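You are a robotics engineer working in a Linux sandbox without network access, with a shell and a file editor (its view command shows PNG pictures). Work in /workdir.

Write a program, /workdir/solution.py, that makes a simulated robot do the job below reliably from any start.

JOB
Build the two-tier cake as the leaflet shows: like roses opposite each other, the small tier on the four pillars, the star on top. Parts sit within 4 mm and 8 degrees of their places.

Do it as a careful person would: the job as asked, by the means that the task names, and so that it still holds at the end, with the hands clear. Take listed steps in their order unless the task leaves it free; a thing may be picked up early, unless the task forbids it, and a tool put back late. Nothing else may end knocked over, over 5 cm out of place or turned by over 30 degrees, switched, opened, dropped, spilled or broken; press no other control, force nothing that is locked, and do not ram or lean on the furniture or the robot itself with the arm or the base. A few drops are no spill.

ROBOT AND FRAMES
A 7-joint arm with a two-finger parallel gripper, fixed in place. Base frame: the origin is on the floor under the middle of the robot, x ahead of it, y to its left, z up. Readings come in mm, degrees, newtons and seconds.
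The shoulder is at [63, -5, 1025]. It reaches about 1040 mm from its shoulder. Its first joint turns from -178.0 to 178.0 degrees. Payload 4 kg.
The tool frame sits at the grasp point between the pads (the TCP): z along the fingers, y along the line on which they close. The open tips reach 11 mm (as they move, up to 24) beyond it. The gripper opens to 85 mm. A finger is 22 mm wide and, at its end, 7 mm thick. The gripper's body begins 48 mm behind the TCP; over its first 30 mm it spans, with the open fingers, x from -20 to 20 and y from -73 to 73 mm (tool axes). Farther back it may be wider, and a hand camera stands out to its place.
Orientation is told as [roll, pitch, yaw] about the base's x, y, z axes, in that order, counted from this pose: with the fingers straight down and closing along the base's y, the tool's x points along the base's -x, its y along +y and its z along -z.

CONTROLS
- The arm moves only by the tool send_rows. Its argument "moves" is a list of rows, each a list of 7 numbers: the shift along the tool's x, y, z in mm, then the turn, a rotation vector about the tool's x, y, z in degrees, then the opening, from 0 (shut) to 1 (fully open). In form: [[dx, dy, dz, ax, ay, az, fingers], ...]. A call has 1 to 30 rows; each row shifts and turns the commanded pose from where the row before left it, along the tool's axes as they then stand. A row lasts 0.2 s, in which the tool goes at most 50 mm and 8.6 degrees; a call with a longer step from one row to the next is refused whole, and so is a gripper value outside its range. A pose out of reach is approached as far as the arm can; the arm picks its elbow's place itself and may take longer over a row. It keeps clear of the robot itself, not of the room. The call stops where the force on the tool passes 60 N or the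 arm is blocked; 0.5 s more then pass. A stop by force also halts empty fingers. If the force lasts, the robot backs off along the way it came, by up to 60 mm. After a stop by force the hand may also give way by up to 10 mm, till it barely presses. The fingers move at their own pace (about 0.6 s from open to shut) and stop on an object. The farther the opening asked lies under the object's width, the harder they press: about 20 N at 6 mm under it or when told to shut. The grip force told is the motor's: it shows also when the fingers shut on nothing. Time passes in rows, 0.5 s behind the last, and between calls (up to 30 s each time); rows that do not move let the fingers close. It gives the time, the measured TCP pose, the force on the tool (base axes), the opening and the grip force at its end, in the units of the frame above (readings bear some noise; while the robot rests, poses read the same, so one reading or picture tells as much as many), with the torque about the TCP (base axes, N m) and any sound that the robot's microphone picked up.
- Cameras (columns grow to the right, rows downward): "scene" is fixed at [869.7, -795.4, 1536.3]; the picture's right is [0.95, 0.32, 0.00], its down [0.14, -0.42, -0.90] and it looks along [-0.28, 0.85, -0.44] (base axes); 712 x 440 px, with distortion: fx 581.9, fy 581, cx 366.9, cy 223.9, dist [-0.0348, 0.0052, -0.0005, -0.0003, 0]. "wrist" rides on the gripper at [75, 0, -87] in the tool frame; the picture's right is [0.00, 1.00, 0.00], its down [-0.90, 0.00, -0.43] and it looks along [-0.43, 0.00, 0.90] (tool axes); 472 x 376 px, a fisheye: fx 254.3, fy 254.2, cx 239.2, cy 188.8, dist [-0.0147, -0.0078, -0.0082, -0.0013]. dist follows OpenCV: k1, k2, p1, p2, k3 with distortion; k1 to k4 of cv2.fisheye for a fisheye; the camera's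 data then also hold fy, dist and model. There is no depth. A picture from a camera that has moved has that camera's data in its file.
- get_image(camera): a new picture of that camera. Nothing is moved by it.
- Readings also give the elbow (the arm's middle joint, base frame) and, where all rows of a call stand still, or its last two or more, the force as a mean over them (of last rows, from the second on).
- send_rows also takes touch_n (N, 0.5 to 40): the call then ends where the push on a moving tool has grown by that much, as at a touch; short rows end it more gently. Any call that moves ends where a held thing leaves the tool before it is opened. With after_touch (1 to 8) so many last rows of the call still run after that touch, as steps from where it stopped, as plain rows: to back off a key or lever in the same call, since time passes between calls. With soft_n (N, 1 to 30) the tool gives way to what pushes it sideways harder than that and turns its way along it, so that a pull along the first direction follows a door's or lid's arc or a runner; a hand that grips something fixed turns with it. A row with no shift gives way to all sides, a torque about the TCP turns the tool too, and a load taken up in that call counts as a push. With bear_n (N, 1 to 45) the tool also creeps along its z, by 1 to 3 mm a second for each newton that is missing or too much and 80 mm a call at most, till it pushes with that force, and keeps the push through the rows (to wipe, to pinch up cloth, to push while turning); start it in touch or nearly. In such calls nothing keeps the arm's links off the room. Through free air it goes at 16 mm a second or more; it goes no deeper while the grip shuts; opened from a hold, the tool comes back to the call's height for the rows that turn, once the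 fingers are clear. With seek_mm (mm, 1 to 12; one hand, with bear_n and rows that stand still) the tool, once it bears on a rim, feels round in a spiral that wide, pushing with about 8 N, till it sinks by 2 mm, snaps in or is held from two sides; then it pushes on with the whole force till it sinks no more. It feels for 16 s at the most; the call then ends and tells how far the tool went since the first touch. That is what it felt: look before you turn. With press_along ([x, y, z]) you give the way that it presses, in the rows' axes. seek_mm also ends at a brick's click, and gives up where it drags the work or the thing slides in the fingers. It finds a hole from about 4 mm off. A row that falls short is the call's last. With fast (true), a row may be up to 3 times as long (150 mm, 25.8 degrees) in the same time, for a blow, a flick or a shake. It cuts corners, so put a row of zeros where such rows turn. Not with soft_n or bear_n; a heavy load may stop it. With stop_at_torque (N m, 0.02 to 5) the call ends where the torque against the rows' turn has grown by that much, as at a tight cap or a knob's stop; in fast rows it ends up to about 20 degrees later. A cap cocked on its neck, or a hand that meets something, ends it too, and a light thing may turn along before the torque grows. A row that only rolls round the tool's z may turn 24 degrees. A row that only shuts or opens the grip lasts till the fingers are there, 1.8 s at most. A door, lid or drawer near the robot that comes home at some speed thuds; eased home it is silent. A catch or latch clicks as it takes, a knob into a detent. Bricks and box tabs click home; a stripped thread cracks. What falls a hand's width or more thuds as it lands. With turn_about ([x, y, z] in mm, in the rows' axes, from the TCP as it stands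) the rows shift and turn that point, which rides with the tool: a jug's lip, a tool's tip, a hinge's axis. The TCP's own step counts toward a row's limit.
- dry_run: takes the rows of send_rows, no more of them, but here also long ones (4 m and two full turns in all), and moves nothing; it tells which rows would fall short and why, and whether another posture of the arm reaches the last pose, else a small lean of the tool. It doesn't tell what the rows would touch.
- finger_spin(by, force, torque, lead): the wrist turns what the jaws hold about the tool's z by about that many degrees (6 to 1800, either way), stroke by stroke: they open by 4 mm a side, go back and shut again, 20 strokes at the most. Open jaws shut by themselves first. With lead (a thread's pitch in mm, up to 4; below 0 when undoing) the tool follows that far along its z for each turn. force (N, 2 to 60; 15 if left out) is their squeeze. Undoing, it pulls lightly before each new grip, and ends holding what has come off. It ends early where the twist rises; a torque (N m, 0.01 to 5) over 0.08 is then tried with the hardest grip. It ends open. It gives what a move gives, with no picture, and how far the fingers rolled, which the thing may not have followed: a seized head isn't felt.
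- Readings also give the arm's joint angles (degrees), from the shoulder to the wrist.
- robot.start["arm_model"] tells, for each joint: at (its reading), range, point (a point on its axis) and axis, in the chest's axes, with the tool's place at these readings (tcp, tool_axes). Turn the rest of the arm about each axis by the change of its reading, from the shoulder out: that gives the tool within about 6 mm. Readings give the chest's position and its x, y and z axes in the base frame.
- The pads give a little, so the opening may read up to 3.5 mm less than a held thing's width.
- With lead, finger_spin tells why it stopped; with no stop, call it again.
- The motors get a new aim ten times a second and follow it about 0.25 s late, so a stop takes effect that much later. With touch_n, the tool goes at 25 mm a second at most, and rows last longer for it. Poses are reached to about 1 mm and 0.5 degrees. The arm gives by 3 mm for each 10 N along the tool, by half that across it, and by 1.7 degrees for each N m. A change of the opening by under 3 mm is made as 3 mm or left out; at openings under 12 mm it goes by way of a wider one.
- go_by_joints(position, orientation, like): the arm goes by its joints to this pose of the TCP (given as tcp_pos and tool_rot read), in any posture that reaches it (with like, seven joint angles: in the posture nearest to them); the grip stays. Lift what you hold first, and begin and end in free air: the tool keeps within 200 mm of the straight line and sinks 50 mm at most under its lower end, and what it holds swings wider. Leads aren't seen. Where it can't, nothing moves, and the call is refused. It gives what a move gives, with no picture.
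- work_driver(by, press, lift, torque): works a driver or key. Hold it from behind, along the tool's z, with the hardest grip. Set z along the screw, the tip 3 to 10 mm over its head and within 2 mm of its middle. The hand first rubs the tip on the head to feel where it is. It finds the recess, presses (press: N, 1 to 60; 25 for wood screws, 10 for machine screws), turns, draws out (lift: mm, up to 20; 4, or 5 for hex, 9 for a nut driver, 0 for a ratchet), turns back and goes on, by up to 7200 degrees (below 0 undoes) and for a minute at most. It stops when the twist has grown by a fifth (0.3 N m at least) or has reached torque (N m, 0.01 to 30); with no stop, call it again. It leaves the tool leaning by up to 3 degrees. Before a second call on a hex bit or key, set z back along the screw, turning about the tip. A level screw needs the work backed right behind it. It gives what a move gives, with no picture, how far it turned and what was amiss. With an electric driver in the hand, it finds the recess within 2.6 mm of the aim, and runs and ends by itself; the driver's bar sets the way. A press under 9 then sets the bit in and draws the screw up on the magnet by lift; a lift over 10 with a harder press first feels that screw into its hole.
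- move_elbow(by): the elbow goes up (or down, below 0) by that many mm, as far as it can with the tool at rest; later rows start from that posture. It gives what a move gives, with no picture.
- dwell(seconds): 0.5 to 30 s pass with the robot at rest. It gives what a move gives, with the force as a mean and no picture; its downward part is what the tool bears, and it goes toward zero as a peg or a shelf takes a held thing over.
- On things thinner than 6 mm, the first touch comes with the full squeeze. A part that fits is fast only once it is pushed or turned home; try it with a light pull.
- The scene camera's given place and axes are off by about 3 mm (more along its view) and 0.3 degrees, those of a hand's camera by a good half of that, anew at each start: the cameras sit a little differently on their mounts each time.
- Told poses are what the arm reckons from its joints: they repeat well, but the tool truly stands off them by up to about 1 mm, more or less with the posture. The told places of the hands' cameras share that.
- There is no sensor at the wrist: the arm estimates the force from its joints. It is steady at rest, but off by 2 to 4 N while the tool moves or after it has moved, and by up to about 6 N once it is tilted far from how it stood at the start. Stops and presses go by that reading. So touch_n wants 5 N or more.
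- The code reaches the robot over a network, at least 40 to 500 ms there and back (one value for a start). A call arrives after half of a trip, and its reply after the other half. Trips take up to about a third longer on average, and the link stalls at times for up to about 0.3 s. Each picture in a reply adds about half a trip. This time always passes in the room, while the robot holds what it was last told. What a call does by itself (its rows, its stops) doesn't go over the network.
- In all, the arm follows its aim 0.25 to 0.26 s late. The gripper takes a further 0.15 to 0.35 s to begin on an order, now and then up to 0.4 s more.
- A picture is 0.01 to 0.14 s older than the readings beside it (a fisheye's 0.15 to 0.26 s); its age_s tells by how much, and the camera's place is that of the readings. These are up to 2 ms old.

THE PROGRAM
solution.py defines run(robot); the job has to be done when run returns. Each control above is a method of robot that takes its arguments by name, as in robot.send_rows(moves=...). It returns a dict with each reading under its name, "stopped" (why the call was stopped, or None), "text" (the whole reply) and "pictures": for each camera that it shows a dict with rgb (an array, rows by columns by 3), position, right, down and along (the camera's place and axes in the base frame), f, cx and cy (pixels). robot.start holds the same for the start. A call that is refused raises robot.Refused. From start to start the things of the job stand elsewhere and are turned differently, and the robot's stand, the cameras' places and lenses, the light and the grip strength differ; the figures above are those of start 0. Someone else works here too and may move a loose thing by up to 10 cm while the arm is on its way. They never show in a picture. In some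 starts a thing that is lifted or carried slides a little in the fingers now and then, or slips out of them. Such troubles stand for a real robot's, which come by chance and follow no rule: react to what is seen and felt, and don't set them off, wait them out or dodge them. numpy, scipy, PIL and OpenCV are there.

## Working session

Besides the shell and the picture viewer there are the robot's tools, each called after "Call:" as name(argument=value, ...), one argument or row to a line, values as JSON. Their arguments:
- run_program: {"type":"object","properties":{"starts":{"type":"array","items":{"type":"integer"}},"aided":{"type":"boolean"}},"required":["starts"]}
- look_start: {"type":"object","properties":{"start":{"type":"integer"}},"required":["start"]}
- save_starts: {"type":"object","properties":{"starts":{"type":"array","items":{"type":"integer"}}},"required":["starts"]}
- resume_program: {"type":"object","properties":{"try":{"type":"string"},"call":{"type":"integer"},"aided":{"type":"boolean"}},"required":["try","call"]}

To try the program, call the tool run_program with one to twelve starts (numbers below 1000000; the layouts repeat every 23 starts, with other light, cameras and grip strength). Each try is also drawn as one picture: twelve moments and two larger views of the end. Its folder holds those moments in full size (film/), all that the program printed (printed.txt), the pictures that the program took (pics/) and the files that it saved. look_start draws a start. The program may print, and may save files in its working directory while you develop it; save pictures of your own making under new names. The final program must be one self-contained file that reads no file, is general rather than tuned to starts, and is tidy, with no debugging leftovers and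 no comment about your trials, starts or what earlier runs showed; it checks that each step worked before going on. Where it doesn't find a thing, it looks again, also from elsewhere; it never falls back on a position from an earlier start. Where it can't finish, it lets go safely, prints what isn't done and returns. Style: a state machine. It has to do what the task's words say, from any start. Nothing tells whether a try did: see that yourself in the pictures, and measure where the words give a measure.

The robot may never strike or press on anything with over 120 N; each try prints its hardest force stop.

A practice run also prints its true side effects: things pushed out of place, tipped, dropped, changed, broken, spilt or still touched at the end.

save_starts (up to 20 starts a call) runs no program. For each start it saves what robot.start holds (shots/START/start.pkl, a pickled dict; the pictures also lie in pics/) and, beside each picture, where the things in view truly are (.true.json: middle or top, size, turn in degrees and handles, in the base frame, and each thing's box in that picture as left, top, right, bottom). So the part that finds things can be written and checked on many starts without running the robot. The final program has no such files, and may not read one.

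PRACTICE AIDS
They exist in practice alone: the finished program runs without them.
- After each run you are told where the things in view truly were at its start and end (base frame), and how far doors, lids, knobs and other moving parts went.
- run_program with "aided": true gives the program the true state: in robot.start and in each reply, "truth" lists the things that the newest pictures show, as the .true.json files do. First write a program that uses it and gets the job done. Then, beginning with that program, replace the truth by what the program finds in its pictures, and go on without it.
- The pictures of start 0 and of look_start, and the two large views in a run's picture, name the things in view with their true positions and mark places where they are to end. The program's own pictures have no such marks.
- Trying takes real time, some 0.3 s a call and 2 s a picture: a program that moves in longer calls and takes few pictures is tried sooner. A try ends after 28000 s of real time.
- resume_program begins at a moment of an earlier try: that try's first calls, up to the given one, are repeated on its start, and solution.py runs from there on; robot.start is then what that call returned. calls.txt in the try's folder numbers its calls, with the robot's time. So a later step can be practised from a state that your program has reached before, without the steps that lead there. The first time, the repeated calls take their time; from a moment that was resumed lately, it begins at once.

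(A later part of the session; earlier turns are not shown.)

Call:
run_program(
  starts=[78,79,80,104,82,83,84,85,87,136,91,109],
)

```text
start 78: the program ran to its end; ended at 781 s after 477 calls; force stops 0; side effects: none; picture: runs/072_start78/film.png
truly, at the start (base frame, mm): large cake tier middle [376.0, 343.0, 891.0], turned -51.0 degrees; small cake tier middle [150.0, 468.0, 921.0], turned -45.0 degrees; cake pillar middle [453.0, 165.0, 920.0], turned -45.0 degrees; pink sugar rose middle [532.0, -60.0, 863.0], turned -69.0 degrees; cake pillar middle [489.0, 129.0, 920.0], turned -45.0 degrees; pink sugar rose middle [612.0, 263.0, 863.0], turned -56.0 degrees; cake pillar middle [576.0, 45.0, 920.0], turned -45.0 degrees; yellow sugar rose middle [531.0, 212.0, 863.0], turned 54.0 degrees; cake pillar middle [611.0, 7.0, 920.0], turned -45.0 degrees; yellow sugar rose middle [685.0, 76.0, 859.0], turned -4.0 degrees; star topper middle [532.0, 84.0, 904.0], turned -45.0 degrees; fountain auger middle [627.0, -80.0, 928.0], turned -45.0 degrees; fountain column middle [691.0, -16.0, 930.0], turned -45.0 degrees
truly, at the end (base frame, mm): large cake tier middle [376.0, 343.0, 891.0], turned -51.0 degrees; small cake tier middle [377.0, 343.0, 1006.0], turned -51.0 degrees; cake pillar middle [382.0, 409.0, 927.0], turned -15.0 degrees; pink sugar rose middle [316.0, 294.0, 926.0], turned -129.0 degrees; cake pillar middle [441.0, 336.0, 927.0], turned -25.0 degrees; pink sugar rose middle [437.0, 393.0, 926.0], turned -146.0 degrees; cake pillar middle [310.0, 350.0, 927.0], turned 57.0 degrees; cake pillar middle [369.0, 277.0, 927.0], turned -83.0 degrees; yellow sugar rose middle [426.0, 282.0, 926.0], turned 11.0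 degrees; star topper middle [378.0, 343.0, 1034.0], turned -51.0 degrees; cake leaflet middle [575.0, 508.0, 983.0], turned -43.0 degrees
The cake is built.

start 79: the program ran to its end; ended at 407 s after 268 calls; force stops 0; side effects: none; picture: runs/072_start79/film.png
truly, at the start (base frame, mm): large cake tier middle [343.0, 456.0, 891.0], turned -44.0 degrees; small cake tier middle [115.0, 574.0, 921.0], turned -45.0 degrees; cake pillar middle [417.0, 271.0, 920.0], turned -45.0 degrees; pink sugar rose middle [531.0, 368.0, 863.0], turned -31.0 degrees; cake pillar middle [454.0, 235.0, 920.0], turned -45.0 degrees; pink sugar rose middle [504.0, 256.0, 863.0], turned 99.0 degrees; cake pillar middle [540.0, 151.0, 920.0], turned -45.0 degrees; yellow sugar rose middle [658.0, 231.0, 863.0], turned 135.0 degrees; cake pillar middle [576.0, 113.0, 920.0], turned -45.0 degrees; yellow sugar rose middle [547.0, 7.0, 863.0], turned -34.0 degrees; star topper middle [496.0, 191.0, 904.0], turned -45.0 degrees; fountain auger middle [592.0, 26.0, 928.0], turned -45.0 degrees; fountain column middle [656.0, 90.0, 930.0], turned -45.0 degrees; fountain basin middle [739.0, -36.0, 868.0], turned -45.0 degrees
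truly, at the end (base frame, mm): large cake tier middle [343.0, 456.0, 891.0], turned -44.0 degrees; small cake tier middle [115.0, 574.0, 921.0], turned -45.0 degrees; cake pillar middle [417.0, 271.0, 920.0], turned -45.0 degrees; pink sugar rose middle [531.0, 368.0, 863.0], turned -31.0 degrees; cake pillar middle [454.0, 235.0, 920.0], turned -45.0 degrees; pink sugar rose middle [504.0, 256.0, 863.0], turned 99.0 degrees; cake pillar middle [540.0, 151.0, 920.0], turned -45.0 degrees; yellow sugar rose middle [658.0, 231.0, 863.0], turned 135.0 degrees; cake pillar middle [576.0, 113.0, 920.0], turned -45.0 degrees; yellow sugar rose middle [547.0, 7.0, 863.0], turned -34.0 degrees; star topper middle [496.0, 191.0, 904.0], turned -45.0 degrees
survey: the small tier is not in sight
survey: the small tier is not in sight
survey: the small tier is not in sight
survey: the small tier is not in sight
Not done: back pink rose, left yellow rose, right yellow rose, front pink rose, back left pillar, back right pillar, front left pillar, front right pillar, small tier, star

start 80: the program ran to its end; ended at 760 s after 447 calls; force stops 0; side effects: none; picture: runs/072_start80/film.png
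truly, at the start (base frame, mm): large cake tier middle [285.0, 339.0, 891.0], turned -43.0 degrees; small cake tier middle [79.0, 468.0, 921.0], turned -45.0 degrees; cake pillar middle [382.0, 165.0, 920.0], turned -45.0 degrees; pink sugar rose middle [508.0, -72.0, 874.0], turned -15.0 degrees; cake pillar middle [419.0, 129.0, 920.0], turned -45.0 degrees; pink sugar rose middle [457.0, 255.0, 863.0], turned 60.0 degrees; cake pillar middle [505.0, 45.0, 920.0], turned -45.0 degrees; yellow sugar rose middle [440.0, 23.0, 880.0], turned -45.0 degrees; cake pillar middle [540.0, 7.0, 920.0], turned -45.0 degrees; yellow sugar rose middle [531.0, 180.0, 863.0], turned -3.0 degrees; star topper middle [461.0, 84.0, 904.0], turned -45.0 degrees; fountain auger middle [556.0, -80.0, 928.0], turned -45.0 degrees; fountain column middle [620.0, -16.0, 930.0], turned -45.0 degrees; fountain basin middle [704.0, -142.0, 868.0], turned -45.0 degrees
truly, at the end (base frame, mm): large cake tier middle [285.0, 339.0, 891.0], turned -43.0 degrees; small cake tier middle [285.0, 340.0, 1006.0], turned -43.0 degrees; cake pillar middle [283.0, 405.0, 927.0], turned -20.0 degrees; pink sugar rose middle [231.0, 282.0, 926.0], turned -127.0 degrees; cake pillar middle [351.0, 341.0, 927.0], turned -13.0 degrees; pink sugar rose middle [338.0, 396.0, 926.0], turned -127.0 degrees; cake pillar middle [219.0, 337.0, 927.0], turned 56.0 degrees; yellow sugar rose middle [342.0, 286.0, 926.0], turned -10.0 degrees; cake pillar middle [287.0, 273.0, 927.0], turned -66.0 degrees; star topper middle [286.0, 340.0, 1034.0], turned -43.0 degrees; cake leaflet middle [474.0, 525.0, 983.0], turned -38.0 degrees
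The cake is built.

start 104: the program ran to its end; ended at 1020 s after 617 calls; force stops 0; side effects: none; picture: runs/072_start104/film.png
truly, at the start (base frame, mm): large cake tier middle [478.0, 390.0, 891.0], turned -44.0 degrees; small cake tier middle [256.0, 503.0, 921.0], turned -45.0 degrees; cake pillar middle [559.0, 201.0, 920.0], turned -45.0 degrees; pink sugar rose middle [754.0, 288.0, 863.0], turned 144.0 degrees; cake pillar middle [595.0, 164.0, 920.0], turned -45.0 degrees; pink sugar rose middle [687.0, -28.0, 863.0], turned 114.0 degrees; cake pillar middle [682.0, 80.0, 920.0], turned -45.0 degrees; yellow sugar rose middle [616.0, 6.0, 863.0], turned 4.0 degrees; cake pillar middle [717.0, 42.0, 920.0], turned -45.0 degrees; yellow sugar rose middle [808.0, 230.0, 859.0], turned 110.0 degrees; star topper middle [638.0, 120.0, 904.0], turned -45.0 degrees; fountain auger middle [733.0, -45.0, 928.0], turned -45.0 degrees; fountain column middle [797.0, 19.0, 930.0], turned -45.0 degrees
truly, at the end (base frame, mm): large cake tier middle [478.0, 390.0, 891.0], turned -45.0 degrees; small cake tier middle [476.0, 389.0, 1006.0], turned -45.0 degrees; cake pillar middle [478.0, 456.0, 927.0], turned -20.0 degrees; pink sugar rose middle [422.0, 335.0, 926.0], turned 164.0 degrees; cake pillar middle [411.0, 391.0, 927.0], turned 66.0 degrees; cake pillar middle [478.0, 324.0, 927.0], turned -8.0 degrees; yellow sugar rose middle [423.0, 446.0, 926.0], turned 146.0 degrees; star topper middle [476.0, 388.0, 1034.0], turned -44.0 degrees
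left yellow rose: the part does not go into its hole
small tier: the fingers press the plate with 4.8 N
The cake is built.

start 82: the program ran to its end; ended at 910 s after 516 calls; force stops 0; side effects: none; picture: runs/072_start82/film.png
truly, at the start (base frame, mm): large cake tier middle [383.0, 329.0, 891.0], turned 142.0 degrees; small cake tier middle [185.0, 503.0, 921.0], turned -45.0 degrees; cake pillar middle [488.0, 201.0, 920.0], turned -45.0 degrees; pink sugar rose middle [634.0, 249.0, 863.0], turned 108.0 degrees; cake pillar middle [525.0, 164.0, 920.0], turned -45.0 degrees; pink sugar rose middle [549.0, 205.0, 863.0], turned -109.0 degrees; cake pillar middle [611.0, 80.0, 920.0], turned -45.0 degrees; yellow sugar rose middle [459.0, 85.0, 863.0], turned -146.0 degrees; cake pillar middle [646.0, 42.0, 920.0], turned -45.0 degrees; yellow sugar rose middle [588.0, 16.0, 880.0], turned -45.0 degrees; star topper middle [567.0, 120.0, 904.0], turned -45.0 degrees
truly, at the end (base frame, mm): large cake tier middle [383.0, 329.0, 891.0], turned 142.0 degrees; small cake tier middle [384.0, 329.0, 1006.0], turned -39.0 degrees; cake pillar middle [375.0, 394.0, 927.0], turned -20.0 degrees; cake pillar middle [449.0, 337.0, 927.0], turned -9.0 degrees; pink sugar rose middle [335.0, 268.0, 926.0], turned -119.0 degrees; cake pillar middle [317.0, 321.0, 927.0], turned 68.0 degrees; cake pillar middle [390.0, 263.0, 927.0], turned -63.0 degrees; yellow sugar rose middle [444.0, 281.0, 926.0], turned -8.0 degrees; star topper middle [383.0, 330.0, 1034.0], turned -39.0 degrees; cake leaflet middle [627.0, 512.0, 983.0], turned -44.0 degrees
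back pink rose: the fingers shut to 0.0 mm
back pink rose: the arm did not arrive (stopped in row 1: the held thing left the tool; the commanded pose is now the measured one)
The cake is built.

start 83: the program ran to its end; ended at 891 s after 527 calls; force stops 0; side effects: none; picture: runs/072_start83/film.png
truly, at the start (base frame, mm): large cake tier middle [342.0, 333.0, 891.0], turned -48.0 degrees; small cake tier middle [150.0, 468.0, 921.0], turned -45.0 degrees; cake pillar middle [453.0, 165.0, 920.0], turned -45.0 degrees; pink sugar rose middle [620.0, 116.0, 863.0], turned 33.0 degrees; cake pillar middle [489.0, 129.0, 920.0], turned -45.0 degrees; pink sugar rose middle [517.0, 245.0, 863.0], turned 53.0 degrees; cake pillar middle [576.0, 45.0, 920.0], turned -45.0 degrees; yellow sugar rose middle [591.0, 252.0, 863.0], turned -132.0 degrees; cake pillar middle [611.0, 7.0, 920.0], turned -45.0 degrees; yellow sugar rose middle [466.0, 6.0, 859.0], turned 32.0 degrees; star topper middle [532.0, 85.0, 904.0], turned -45.0 degrees; cake leaflet middle [529.0, 524.0, 983.0], turned -44.0 degrees; fountain auger middle [627.0, -80.0, 928.0], turned -45.0 degrees; fountain column middle [691.0, -16.0, 930.0], turned -45.0 degrees
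truly, at the end (base frame, mm): large cake tier middle [342.0, 334.0, 891.0], turned -48.0 degrees; small cake tier middle [343.0, 334.0, 1006.0], turned -48.0 degrees; cake pillar middle [345.0, 400.0, 927.0], turned -18.0 degrees; pink sugar rose middle [284.0, 281.0, 926.0], turned -104.0 degrees; cake pillar middle [408.0, 331.0, 927.0], turned -17.0 degrees; pink sugar rose middle [400.0, 386.0, 926.0], turned -75.0 degrees; cake pillar middle [276.0, 336.0, 927.0], turned 61.0 degrees; cake pillar middle [340.0, 268.0, 927.0], turned -80.0 degrees; yellow sugar rose middle [395.0, 277.0, 926.0], turned -167.0 degrees; star topper middle [344.0, 334.0, 1034.0], turned -48.0 degrees; cake leaflet middle [529.0, 524.0, 983.0], turned -44.0 degrees
back pink rose: the part has moved
back pink rose: the part is not where it was
The cake is built.

start 84: the program ran to its end; ended at 964 s after 558 calls; force stops 0; side effects: none; picture: runs/072_start84/film.png
truly, at the start (base frame, mm): large cake tier middle [366.0, 335.0, 891.0], turned -122.0 degrees; small cake tier middle [150.0, 468.0, 921.0], turned -45.0 degrees; cake pillar middle [453.0, 165.0, 920.0], turned -45.0 degrees; pink sugar rose middle [420.0, 57.0, 863.0], turned 46.0 degrees; cake pillar middle [489.0, 129.0, 920.0], turned -45.0 degrees; pink sugar rose middle [676.0, 86.0, 863.0], turned 127.0 degrees; cake pillar middle [576.0, 45.0, 920.0], turned -45.0 degrees; yellow sugar rose middle [638.0, 242.0, 863.0], turned 3.0 degrees; cake pillar middle [611.0, 7.0, 920.0], turned -45.0 degrees; yellow sugar rose middle [561.0, 206.0, 859.0], turned 154.0 degrees; star topper middle [532.0, 84.0, 904.0], turned -45.0 degrees
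truly, at the end (base frame, mm): large cake tier middle [366.0, 335.0, 891.0], turned -122.0 degrees; small cake tier middle [365.0, 335.0, 1006.0], turned -32.0 degrees; cake pillar middle [351.0, 399.0, 927.0], turned -10.0 degrees; pink sugar rose middle [407.0, 402.0, 926.0], turned -24.0 degrees; cake pillar middle [431.0, 351.0, 927.0], turned -15.0 degrees; pink sugar rose middle [326.0, 269.0, 926.0], turned -151.0 degrees; cake pillar middle [302.0, 319.0, 927.0], turned 68.0 degrees; yellow sugar rose middle [433.0, 294.0, 926.0], turned -142.0 degrees; cake pillar middle [382.0, 271.0, 927.0], turned -52.0 degrees; yellow sugar rose middle [301.0, 376.0, 926.0], turned -114.0 degrees; star topper middle [365.0, 336.0, 1034.0], turned -32.0 degrees; cake leaflet middle [570.0, 513.0, 983.0], turned -45.0 degrees
back pink rose: the fingers shut to 0.0 mm
The cake is built.

start 85: the program ran to its end; ended at 979 s after 611 calls; force stops 0; side effects: none; picture: runs/072_start85/film.png
truly, at the start (base frame, mm): large cake tier middle [447.0, 332.0, 891.0], turned -42.0 degrees; small cake tier middle [221.0, 468.0, 921.0], turned -45.0 degrees; cake pillar middle [523.0, 165.0, 920.0], turned -45.0 degrees; pink sugar rose middle [569.0, -29.0, 863.0], turned -85.0 degrees; cake pillar middle [560.0, 129.0, 920.0], turned -45.0 degrees; pink sugar rose middle [812.0, 108.0, 863.0], turned -3.0 degrees; cake pillar middle [646.0, 45.0, 920.0], turned -45.0 degrees; yellow sugar rose middle [611.0, 134.0, 863.0], turned 32.0 degrees; cake pillar middle [682.0, 7.0, 920.0], turned -45.0 degrees; yellow sugar rose middle [663.0, 198.0, 859.0], turned -119.0 degrees; star topper middle [602.0, 84.0, 904.0], turned -45.0 degrees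; cake leaflet middle [606.0, 564.0, 983.0], turned -46.0 degrees
truly, at the end (base frame, mm): large cake tier middle [447.0, 332.0, 891.0], turned -42.0 degrees; small cake tier middle [447.0, 331.0, 1006.0], turned -42.0 degrees; cake pillar middle [444.0, 398.0, 927.0], turned -20.0 degrees; cake pillar middle [513.0, 336.0, 927.0], turned -13.0 degrees; pink sugar rose middle [395.0, 275.0, 926.0], turned -164.0 degrees; cake pillar middle [381.0, 329.0, 927.0], turned 119.0 degrees; yellow sugar rose middle [505.0, 279.0, 926.0], turned -162.0 degrees; cake pillar middle [450.0, 267.0, 927.0], turned 10.0 degrees; star topper middle [447.0, 332.0, 1034.0], turned -42.0 degrees; cake leaflet middle [606.0, 564.0, 983.0], turned -46.0 degrees
right yellow rose: the stem has missed its hole
front left pillar: the part does not come upright
small tier: the fingers press the plate with 5.1 N
small tier: the fingers press the plate with 5.6 N
The cake is built.

start 87: the program ran to its end; ended at 936 s after 581 calls; force stops 0; side effects: none; picture: runs/072_start87/film.png
truly, at the start (base frame, mm): large cake tier middle [426.0, 338.0, 891.0], turned -44.0 degrees; small cake tier middle [221.0, 468.0, 921.0], turned -45.0 degrees; cake pillar middle [523.0, 165.0, 920.0], turned -45.0 degrees; pink sugar rose middle [704.0, 184.0, 863.0], turned 124.0 degrees; cake pillar middle [560.0, 129.0, 920.0], turned -45.0 degrees; pink sugar rose middle [617.0, 208.0, 863.0], turned 0.0 degrees; cake pillar middle [646.0, 45.0, 920.0], turned -45.0 degrees; yellow sugar rose middle [757.0, 133.0, 863.0], turned 112.0 degrees; cake pillar middle [682.0, 7.0, 920.0], turned -45.0 degrees; yellow sugar rose middle [683.0, 84.0, 859.0],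 turned 174.0 degrees; star topper middle [602.0, 84.0, 904.0], turned -45.0 degrees
truly, at the end (base frame, mm): large cake tier middle [426.0, 338.0, 891.0], turned -44.0 degrees; small cake tier middle [427.0, 338.0, 1006.0], turned -43.0 degrees; cake pillar middle [424.0, 404.0, 927.0], turned -22.0 degrees; pink sugar rose middle [371.0, 281.0, 926.0], turned -144.0 degrees; cake pillar middle [492.0, 340.0, 927.0], turned -21.0 degrees; cake pillar middle [360.0, 336.0, 927.0], turned 70.0 degrees; yellow sugar rose middle [483.0, 284.0, 926.0], turned -117.0 degrees; cake pillar middle [427.0, 272.0, 927.0], turned -68.0 degrees; star topper middle [428.0, 338.0, 1034.0], turned -44.0 degrees; cake leaflet middle [690.0, 426.0, 983.0], turned -48.0 degrees
left yellow rose: the part has moved
left yellow rose: the part is not where it was
The cake is built.

start 136: the program ran to its end; ended at 917 s after 480 calls; force stops 0; side effects: none; picture: runs/072_start136/film.png
truly, at the start (base frame, mm): large cake tier middle [482.0, 386.0, 891.0], turned -48.0 degrees; small cake tier middle [256.0, 503.0, 921.0], turned -45.0 degrees; cake pillar middle [559.0, 201.0, 920.0], turned -45.0 degrees; pink sugar rose middle [723.0, 199.0, 863.0], turned -155.0 degrees; cake pillar middle [595.0, 164.0, 920.0], turned -45.0 degrees; pink sugar rose middle [635.0, 256.0, 863.0], turned 140.0 degrees; cake pillar middle [682.0, 80.0, 920.0], turned -45.0 degrees; yellow sugar rose middle [866.0, 156.0, 863.0], turned -10.0 degrees; cake pillar middle [717.0, 42.0, 920.0], turned -45.0 degrees; yellow sugar rose middle [724.0, 124.0, 859.0], turned 47.0 degrees; star topper middle [638.0, 120.0, 904.0], turned -45.0 degrees; fountain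 auger middle [733.0, -45.0, 928.0], turned -45.0 degrees
truly, at the end (base frame, mm): large cake tier middle [482.0, 386.0, 891.0], turned -48.0 degrees; small cake tier middle [481.0, 385.0, 1006.0], turned -48.0 degrees; pink sugar rose middle [424.0, 333.0, 926.0], turned -159.0 degrees; cake pillar middle [548.0, 382.0, 927.0], turned -17.0 degrees; pink sugar rose middle [541.0, 438.0, 926.0], turned 59.0 degrees; cake pillar middle [416.0, 390.0, 927.0], turned 51.0 degrees; yellow sugar rose middle [533.0, 327.0, 926.0], turned 166.0 degrees; cake pillar middle [478.0, 319.0, 927.0], turned -10.0 degrees; star topper middle [481.0, 386.0, 1034.0], turned -48.0 degrees
The cake is built.

start 91: the program ran to its end; ended at 916 s after 533 calls; force stops 0; side effects: none; picture: runs/072_start91/film.png
truly, at the start (base frame, mm): large cake tier middle [464.0, 359.0, 891.0], turned -58.0 degrees; small cake tier middle [256.0, 503.0, 921.0], turned -45.0 degrees; cake pillar middle [559.0, 201.0, 920.0], turned -45.0 degrees; pink sugar rose middle [704.0, 191.0, 863.0], turned 176.0 degrees; cake pillar middle [595.0, 164.0, 920.0], turned -45.0 degrees; pink sugar rose middle [668.0, 289.0, 863.0], turned -142.0 degrees; cake pillar middle [682.0, 80.0, 920.0], turned -45.0 degrees; yellow sugar rose middle [583.0, 28.0, 863.0], turned -66.0 degrees; cake pillar middle [717.0, 42.0, 920.0], turned -45.0 degrees; yellow sugar rose middle [635.0, -15.0, 859.0], turned -94.0 degrees; star topper middle [638.0, 120.0, 904.0], turned -45.0 degrees; cake leaflet middle [689.0, 525.0, 983.0], turned -44.0 degrees
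truly, at the end (base frame, mm): large cake tier middle [427.0, 410.0, 891.0], turned -58.0 degrees; small cake tier middle [428.0, 411.0, 1006.0], turned -58.0 degrees; pink sugar rose middle [361.0, 369.0, 926.0], turned -159.0 degrees; cake pillar middle [491.0, 395.0, 927.0], turned -17.0 degrees; pink sugar rose middle [493.0, 452.0, 926.0], turned 178.0 degrees; cake pillar middle [363.0, 426.0, 927.0], turned 48.0 degrees; cake pillar middle [412.0, 346.0, 927.0], turned -19.0 degrees; yellow sugar rose middle [468.0, 344.0, 926.0], turned -93.0 degrees; star topper middle [428.0, 410.0, 1034.0], turned -58.0 degrees
back pink rose: the hole is not where it was
small tier: the arm did not arrive over the pillars
The cake is built.

start 109: the program ran to its end; ended at 919 s after 492 calls; force stops 0; side effects: none; picture: runs/072_start109/film.png
truly, at the start (base frame, mm): large cake tier middle [381.0, 440.0, 891.0], turned -50.0 degrees; small cake tier middle [185.0, 574.0, 921.0], turned -45.0 degrees; cake pillar middle [488.0, 271.0, 920.0], turned -45.0 degrees; pink sugar rose middle [504.0, 316.0, 863.0], turned 44.0 degrees; cake pillar middle [525.0, 235.0, 920.0], turned -45.0 degrees; pink sugar rose middle [670.0, 179.0, 863.0], turned 149.0 degrees; cake pillar middle [611.0, 151.0, 920.0], turned -45.0 degrees; yellow sugar rose middle [677.0, 363.0, 863.0], turned 171.0 degrees; cake pillar middle [646.0, 113.0, 920.0], turned -45.0 degrees; yellow sugar rose middle [606.0, 254.0, 859.0], turned 87.0 degrees; star topper middle [567.0, 190.0, 904.0], turned -45.0 degrees
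truly, at the end (base frame, mm): large cake tier middle [381.0, 440.0, 891.0], turned -50.0 degrees; small cake tier middle [382.0, 441.0, 1006.0], turned -50.0 degrees; cake pillar middle [447.0, 434.0, 927.0], turned -20.0 degrees; pink sugar rose middle [321.0, 389.0, 926.0], turned -125.0 degrees; cake pillar middle [315.0, 446.0, 927.0], turned 50.0 degrees; yellow sugar rose middle [431.0, 380.0, 926.0], turned -146.0 degrees; cake pillar middle [375.0, 374.0, 927.0], turned -83.0 degrees; star topper middle [383.0, 441.0, 1034.0], turned -50.0 degrees
The cake is built.
```

```bash
cd /workdir && cmp solution.py final_072.py && ls runs/072_start79/pics | wc -l && ls runs/072_start79/pics | head -8 && cat runs/072_start79/pics/$(ls runs/072_start79/pics | grep json | sed -n 3p) && sed -n '/^def find_tier/,/^def find_rack/p' src/e_see.py src/f_parts.py | head -70; grep -n "^def \|^class " src/e_see.py src/b_cam.py
```

```text
126
000_scene.json
000_scene.png
000_wrist.json
000_wrist.png
009_wrist.json
009_wrist.png
014_wrist.json
014_wrist.png
{"position": [537.6, -47.6, 1318.3], "right": [-0.098, -0.9951, 0.0006], "down": [-0.9787, 0.0965, 0.1814], "along": [-0.1806, 0.0172, -0.9835], "f": 254.3, "cx": 239.2, "cy": 188.8, "fy": 254.2, "dist": [-0.0147, -0.0078, -0.0082, -0.0013], "model": "fisheye", "age_s": 0.176}def find_tier_top(view, height, allowed):
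    """The star's hole in the small tier's top, at that height and an allowed place, or None."""
    dots = [point for point in dark_dots(view, height) if allowed(point)
            and is_icing(view, point + ring(25.0)) and beads(view, point, TIER_RADIUS - 4) > 0.012]
    spots = [dark_spot(view, point, STAR_HOLE) for point in dots]
    spots = [spot for spot in spots if spot is not None]
    return max(spots, key=lambda spot: beads(view, spot, TIER_RADIUS - 4), default=None)


def find_tier(views, base, yaw, allowed):
    """The pose of the small tier's underside, which is at the height base, or None."""
    tops = [(view, find_tier_top(view, base + TIER_HEIGHT, allowed)) for view in views]
    tops = [(view, top) for view, top in tops if top is not None]
    if not tops:
        return None
    middle = np.median([top for _, top in tops], axis=0) - TIER_HEIGHT * Z
    plate, radius, turns = middle + PLATE_THICKNESS * Z, length(PILLAR_HOLES[0]), []
    for view, top in tops:
        centre = np.r_[top[:2], plate[2]]
        for point in dark_dots(view, plate[2]):
            spot = dark_spot(view, point, PLATE_HOLE) if abs(length(point - centre) - radius) < 4 \
                else None
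            if spot is not None:
                turns.append(wrap(bearing(spot - centre) - 45 - yaw, 90.0))
    if len(turns) < 2:
        return None
    turns = turns[0] + wrap(np.array(turns) - turns[0], 90.0)
    agreed = turns[np.abs(turns - np.median(turns)) < 3]
    return level_pose(*middle, yaw + agreed.mean()) if len(agreed) > 1 else None


def leaflet_frame(bench, middle, foot, yaw):
    """The leaflet's face: origin in the middle of its foot, x to the right, y up the sheet."""
    return bench.times(Pose(np.array([middle, foot, 0.0]),
                            turn(Z, yaw) @ turn(X, 90 - LEAFLET_LEAN)))


def find_leaflet(views, bench, cake):
    """The leaflet's face behind the large tier: the plane on which the views agree."""
    greys = [cv2.GaussianBlur(view.rgb.mean(-1), (0, 0), 1.2) for view in views]
    details = [np.clip((grey - cv2.GaussianBlur(grey, (0, 0), 6)) / 15, -1, 1) for grey in greys]
    sheet = flat(list(itertools.product(np.arange(-150, 151, 6), np.arange(10, 200, 6))))
    middle, behind = bench.local(cake.p)[:2] + [0, BOARD_RADIUS]

    def showing(view, points):
        over_cake = view.on_plane(view.project(points), cake.p)
        return view.sees(points) & ((length(over_cake - cake.p) > CAKE_RADIUS + 5)
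                                    | (points[..., 2] > cake.p[2]))

    def agreement(place):
        points = leaflet_frame(bench, middle, *place).apply(sheet)
        seen = np.array([showing(view, points) for view in views])
        values = seen * np.array([view.sample(d, points) for view, d in zip(views, details)])
        power = (values ** 2).sum(0)
        return (values.sum(0) ** 2 - power).sum() / (((seen.sum(0) - 1) * power).sum() + 100)

    best = max(itertools.product(behind + np.arange(-10, 180, 8), range(-16, 17, 4)), key=agreement)
    best = max((np.add(best, step) for step in itertools.product(range(-6, 7, 2), range(-3, 4))),
               key=agreement)
    if agreement(best) < 0.25:
        return None

    def edges(shift):
        face, contrast = leaflet_frame(bench, middle, *best), 0.0
        for side, view in itertools.product((-1, 1), views):
            edge = flat([(shift + side * LEAFLET_WIDTH / 2, up) for up in range(10, 200, 8)])
            inside, outside = face.apply(edge - 5 * side * X), face.apply(edge + 5 * side * X)
            step = (view.sample(view.rgb, inside) - view.sample(view.rgb, outside))[:, 0]
            contrast += np.clip(step, -20, 40)[showing(view, inside) & showing(view, outside)].sum()
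        return contrast
src/e_see.py:4:def top_view(view, frame, reach, pitch, image=None):
src/e_see.py:11:def dark_spot(view, point, diameter, slack=3.0):
src/e_see.py:33:def dark_dots(view, height):
src/e_see.py:46:def fit_level(model, seen):
src/e_see.py:54:def match_pattern(pattern, dots, least, slack=4.0):
src/e_see.py:70:def nearest_quarter(pose, yaw):
src/e_see.py:79:def cake_holes(view, cake, slack=3.0):
src/e_see.py:86:def find_cake(view, height, yaw=0.0):
src/e_see.py:99:def is_icing(view, points):
src/e_see.py:109:def calibrate(views, cake):
src/e_see.py:132:def blueness(view):
src/e_see.py:137:def find_rack(views, counter, cake):
src/e_see.py:162:def refine_rack(views, bench):
src/e_see.py:177:def beads(view, guess, radius):
src/e_see.py:188:def find_tier_top(view, height, allowed):
src/e_see.py:197:def find_tier(views, base, yaw, allowed):
src/e_see.py:219:def leaflet_frame(bench, middle, foot, yaw):
src/e_see.py:225:def find_leaflet(views, bench, cake):
src/b_cam.py:4:class View:
src/b_cam.py:75:def intersect(eyes, rays):
```

View /workdir/runs/072_start79/film.png

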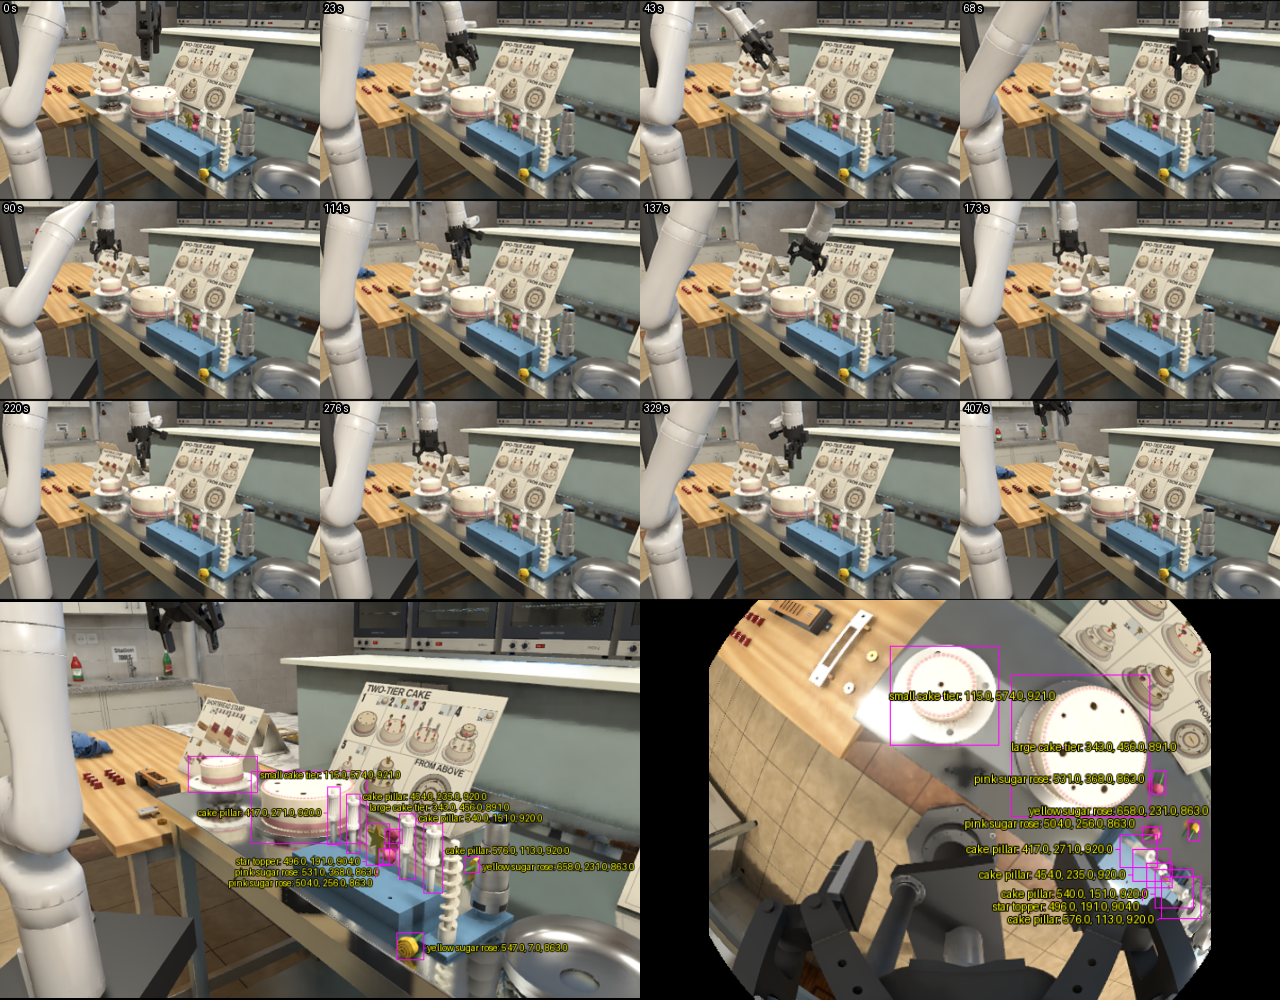

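```bash
cd /workdir; ls; cmp solution.py final_072.py && echo same; cat src/e_see.py
```

```text
__pycache__
cal.pkl
camlib.py
dev
e1.py
e2.py
e3.py
e4.py
e5.py
ed.py
explib.py
fake.py
final_067.py
final_072.py
kin0.py
lib.py
mk.sh
mkfinal.sh
mont.py
mv.py
o1.txt
o2.txt
offline.py
pics
runs
shots
sol_046.py
sol_053.py
solution.py
src
src_034
src_035
src_042
src_046
src_051
src_053
src_067
src_071
src_072
start0
sv.py
t1.py
t10.py
t11.py
t12.py
t13.py
t14.py
t15.py
t16.py
t17.py
t2.py
t20.py
t21.py
t22.py
t23.py
t24.py
t25.py
t26.py
t27.py
t28.py
t29.py
t3.py
t30.py
t31.py
t32.py
t33.py
t34.py
t35.py
t4.py
t40.py
t41.py
t42.py
t43.py
t44.py
t45.py
t46.py
t47.py
t48.py
t49.py
t5.py
t50.py
t51.py
t52.py
t53.py
t54.py
t55.py
t56.py
t6.py
t60.py
t61.py
t62.py
t63.py
t64.py
t65.py
t66.py
t67.py
t68.py
t69.py
t7.py
t70.py
t8.py
t9.py
tools_view.py
tr.py
v
same
# --------------------------------------------------------------------------------------
# Finding the cakes, the rack and the leaflet
# --------------------------------------------------------------------------------------
def top_view(view, frame, reach, pitch, image=None):
    """The picture laid onto the frame's x-y plane: (points, values, visible)."""
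    steps = np.arange(-reach, reach + pitch / 2, pitch)
    points = frame.p + steps[None, :, None] * frame.R[:, 0] + steps[:, None, None] * frame.R[:, 1]
    return points, view.sample(view.rgb if image is None else image, points), view.sees(points)


def dark_spot(view, point, diameter, slack=3.0):
    """The middle of the round, level hole of that size near the point, or None."""
    pitch = diameter / 24
    points, rgb, visible = top_view(view, Pose(point, np.eye(3)), diameter + slack, pitch)
    grey = rgb.mean(-1)
    near = length(points - point) < diameter / 2 + slack
    if not visible[near].all():
        return None
    dark, light = np.percentile(grey[near], 4), np.percentile(grey[visible], 70)
    if dark > 0.8 * light:
        return None
    labels, count = ndimage.label(grey < (dark + light) / 2)
    for label in range(1, count + 1):
        inside = points[labels == label]
        size = 2 * pitch * np.sqrt(len(inside) / np.pi)
        middle = inside.mean(0)
        if (0.65 < size / diameter < 1.35 and length(middle - point) < slack
                and length(inside - middle).max() < 0.65 * size + 0.4):
            return middle
    return None


def dark_dots(view, height):
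    """Where small dark dots on a lighter ground would lie, were they at that height."""
    grey = cv2.GaussianBlur(view.rgb.mean(-1), (0, 0), 0.6)
    ground = cv2.morphologyEx(grey, cv2.MORPH_CLOSE, np.ones((25, 25), np.uint8))
    mask = ((grey < 0.68 * ground) & (ground > 70)).astype(np.uint8)
    _, _, stats, middles = cv2.connectedComponentsWithStats(mask)
    area, box = stats[1:, 4], stats[1:, 2] * stats[1:, 3]
    middles = middles[1:][(area >= 4) & (area < 600) & (area > 0.45 * box)]
    middles = middles[view.ray(middles)[:, 2] < -0.15]
    points = view.on_plane(middles, height * Z)
    return points[view.sees(points)] if len(points) else points


def fit_level(model, seen):
    """The level pose that lays the model's points onto the seen ones, and the worst miss."""
    a, b = model - model.mean(0), seen - seen.mean(0)
    rotation = turn(Z, np.degrees(np.arctan2(np.cross(a, b)[:, 2].sum(), dot(a, b).sum())))
    pose = Pose(seen.mean(0) - rotation @ model.mean(0), rotation)
    return pose, length(pose.apply(model) - seen).max()


def match_pattern(pattern, dots, least, slack=4.0):
    """Level poses under which at least that many of the pattern's points fall on dots."""
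    found = []
    spacing = length(dots[:, None] - dots[None])
    for pair in itertools.combinations(range(len(pattern)), 2):
        model = pattern[list(pair)]
        for ends in np.argwhere(np.abs(spacing - length(model[1] - model[0])) < slack):
            pose = fit_level(model, dots[ends])[0]
            gaps = length(pose.apply(pattern)[:, None] - dots[None])
            hit = gaps.min(1) < slack
            if hit.sum() >= least:
                pose, miss = fit_level(pattern[hit], dots[gaps.argmin(1)[hit]])
                found.append((-hit.sum(), miss, pose))
    return [pose for _, _, pose in sorted(found, key=lambda entry: entry[:2])]


def nearest_quarter(pose, yaw):
    """The fourfold symmetric pose, turned by quarters to lie nearest to that yaw."""
    return Pose(pose.p, turn(Z, yaw + wrap(pose.yaw - yaw, 90.0)))


CAKE_HOLES = flat(ROSE_HOLES + PILLAR_HOLES)
CAKE_HOLE_SIZES = [ROSE_HOLE] * 4 + [PILLAR_HOLE] * 4


def cake_holes(view, cake, slack=3.0):
    """The open holes of the large tier that show: {index: place}."""
    spots = {index: dark_spot(view, point, CAKE_HOLE_SIZES[index], slack)
             for index, point in enumerate(cake.apply(CAKE_HOLES))}
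    return {index: spot for index, spot in spots.items() if spot is not None}


def find_cake(view, height, yaw=0.0):
    """The pose of the large tier's top, from at least four open holes."""
    best, most = None, 3
    for guess in match_pattern(CAKE_HOLES, dark_dots(view, height), 4, 5.0)[:12]:
        guess = nearest_quarter(guess, yaw)
        holes = cake_holes(view, guess, 5.0)
        if len(holes) > most and is_icing(view, guess.apply(ring(45.0))):
            pose, miss = fit_level(CAKE_HOLES[list(holes)], np.array(list(holes.values())))
            if miss < 4:
                best, most = pose, len(holes)
    return best


def is_icing(view, points):
    """Whether the points look plain and pale."""
    seen = view.sees(points)
    if seen.sum() < 6:
        return False
    rgb = view.sample(view.rgb, points[seen])
    pale = (rgb.min(-1) > 0.55 * rgb.max(-1)) & (rgb.mean(-1) > 0.6 * np.median(rgb.mean(-1)))
    return pale.mean() > 0.75 and np.median(rgb.mean(-1)) > np.median(view.rgb.mean(-1))


def calibrate(views, cake):
    """Fits the camera's seat (in place) and the large tier's pose to its holes in all views."""
    mount, sightings = views[0].mount, []
    for view in views:
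        holes = cake_holes(view, cake, 7.0)
        if len(holes) >= 5:
            sightings.append((view, list(holes), view.project(np.array(list(holes.values())))))
    if len(sightings) < 3:
        raise Trouble("the large tier's holes do not show in enough pictures")

    def misses(values):
        mount[:] = values[:6]
        pose, slips = level_pose(*values[6:10]), values[10:].reshape(-1, 3)
        parts = [(view.project(pose.apply(CAKE_HOLES[index]) + slip) - pixels).ravel() / 0.2
                 for (view, index, pixels), slip in zip(sightings, slips)]
        return np.concatenate(parts + [values[:3] / 1.8, values[3:6] / 0.2, slips.ravel() / 0.3])

    fit = least_squares(misses, np.r_[mount, cake.p, cake.yaw, np.zeros(3 * len(sightings))],
                        loss="soft_l1", f_scale=2.0)
    mount[:] = fit.x[:6]
    return level_pose(*fit.x[6:10]), np.sqrt(np.mean(fit.fun ** 2))


def blueness(view):
    rgb = view.rgb + 4
    return (rgb[..., 2] - rgb[..., 0]) / (rgb[..., 2] + rgb[..., 0])


def find_rack(views, counter, cake):
    """The bench frame, from the rack's row of rose sockets on its blue top."""
    left, right, front, _ = RACK_OUTLINE
    top = flat(list(itertools.product(np.linspace(left + 7, right - 7, 18),
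                                      np.linspace(front + 7, -20, 6))))
    sockets, blues, guesses = flat(RACK_ROSE_SOCKETS), [blueness(view) for view in views], []
    for view, blue in zip(views, blues):
        dots = dark_dots(view, counter + RACK_HEIGHT)
        if len(dots) > 1:
            on_blue = view.sample(blue, dots + 8 * X) > 0.03
            guesses += [guess for guess in match_pattern(sockets, dots[on_blue], 2, 3.0)
                        if guess.local(cake.p)[0] < 0]

    def score(guess):
        points = guess.apply(top)
        seen = np.array([view.sees(points) & (angle_between(view.eye - points, Z) < 45)
                         for view in views])
        blue = seen * np.array([view.sample(image, points) for view, image in zip(views, blues)])
        is_blue = blue > max(0.6 * np.median(blue.max(0)), 0.07)
        return np.mean(is_blue.sum(0) >= np.maximum(seen.sum(0) / 2, 1))

    best = max(guesses, key=score, default=None)
    return None if best is None or score(best) < 0.87 else best.shifted(-RACK_HEIGHT * Z)


def refine_rack(views, bench):
    """The bench frame fitted to the rose sockets in several views, or None."""
    sockets, model, seen = flat(RACK_ROSE_SOCKETS) + RACK_HEIGHT * Z, [], []
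    for view, socket in itertools.product(views, sockets):
        point = bench.apply(socket)
        if angle_between(view.eye - point, Z) < 35:
            spot = dark_spot(view, point, ROSE_HOLE, 6.0)
            if spot is not None:
                model.append(socket)
                seen.append(spot)
    if len(np.unique(model, axis=0)) < 2:
        return None
    return fit_level(np.array(model), np.array(seen))[0]


def beads(view, guess, radius):
    """How well a ring of pink beads shows around the guess: their redness over the icing's."""
    rgb = view.rgb + 4
    red = (rgb[..., 0] - rgb[..., 1]) / (rgb[..., 0] + rgb[..., 1])
    on, inside = guess + ring(radius, 60), guess + ring(radius - 10, 60)
    seen = view.sees(on) & view.sees(inside)
    if seen.sum() < 20:
        return 0.0
    return float(np.median((view.sample(red, on) - view.sample(red, inside))[seen]))


def find_tier_top(view, height, allowed):
    """The star's hole in the small tier's top, at that height and an allowed place, or None."""
    dots = [point for point in dark_dots(view, height) if allowed(point)
            and is_icing(view, point + ring(25.0)) and beads(view, point, TIER_RADIUS - 4) > 0.012]
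    spots = [dark_spot(view, point, STAR_HOLE) for point in dots]
    spots = [spot for spot in spots if spot is not None]
    return max(spots, key=lambda spot: beads(view, spot, TIER_RADIUS - 4), default=None)


def find_tier(views, base, yaw, allowed):
    """The pose of the small tier's underside, which is at the height base, or None."""
    tops = [(view, find_tier_top(view, base + TIER_HEIGHT, allowed)) for view in views]
    tops = [(view, top) for view, top in tops if top is not None]
    if not tops:
        return None
    middle = np.median([top for _, top in tops], axis=0) - TIER_HEIGHT * Z
    plate, radius, turns = middle + PLATE_THICKNESS * Z, length(PILLAR_HOLES[0]), []
    for view, top in tops:
        centre = np.r_[top[:2], plate[2]]
        for point in dark_dots(view, plate[2]):
            spot = dark_spot(view, point, PLATE_HOLE) if abs(length(point - centre) - radius) < 4 \
                else None
            if spot is not None:
                turns.append(wrap(bearing(spot - centre) - 45 - yaw, 90.0))
    if len(turns) < 2:
        return None
    turns = turns[0] + wrap(np.array(turns) - turns[0], 90.0)
    agreed = turns[np.abs(turns - np.median(turns)) < 3]
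    return level_pose(*middle, yaw + agreed.mean()) if len(agreed) > 1 else None


def leaflet_frame(bench, middle, foot, yaw):
    """The leaflet's face: origin in the middle of its foot, x to the right, y up the sheet."""
    return bench.times(Pose(np.array([middle, foot, 0.0]),
                            turn(Z, yaw) @ turn(X, 90 - LEAFLET_LEAN)))


def find_leaflet(views, bench, cake):
    """The leaflet's face behind the large tier: the plane on which the views agree."""
    greys = [cv2.GaussianBlur(view.rgb.mean(-1), (0, 0), 1.2) for view in views]
    details = [np.clip((grey - cv2.GaussianBlur(grey, (0, 0), 6)) / 15, -1, 1) for grey in greys]
    sheet = flat(list(itertools.product(np.arange(-150, 151, 6), np.arange(10, 200, 6))))
    middle, behind = bench.local(cake.p)[:2] + [0, BOARD_RADIUS]

    def showing(view, points):
        over_cake = view.on_plane(view.project(points), cake.p)
        return view.sees(points) & ((length(over_cake - cake.p) > CAKE_RADIUS + 5)
                                    | (points[..., 2] > cake.p[2]))

    def agreement(place):
        points = leaflet_frame(bench, middle, *place).apply(sheet)
        seen = np.array([showing(view, points) for view in views])
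        values = seen * np.array([view.sample(d, points) for view, d in zip(views, details)])
        power = (values ** 2).sum(0)
        return (values.sum(0) ** 2 - power).sum() / (((seen.sum(0) - 1) * power).sum() + 100)

    best = max(itertools.product(behind + np.arange(-10, 180, 8), range(-16, 17, 4)), key=agreement)
    best = max((np.add(best, step) for step in itertools.product(range(-6, 7, 2), range(-3, 4))),
               key=agreement)
    if agreement(best) < 0.25:
        return None

    def edges(shift):
        face, contrast = leaflet_frame(bench, middle, *best), 0.0
        for side, view in itertools.product((-1, 1), views):
            edge = flat([(shift + side * LEAFLET_WIDTH / 2, up) for up in range(10, 200, 8)])
            inside, outside = face.apply(edge - 5 * side * X), face.apply(edge + 5 * side * X)
            step = (view.sample(view.rgb, inside) - view.sample(view.rgb, outside))[:, 0]
            contrast += np.clip(step, -20, 40)[showing(view, inside) & showing(view, outside)].sum()
        return contrast

    face = leaflet_frame(bench, middle, *best)
    return face.shifted(max(range(-140, 141, 4), key=edges) * face.R[:, 0])
```

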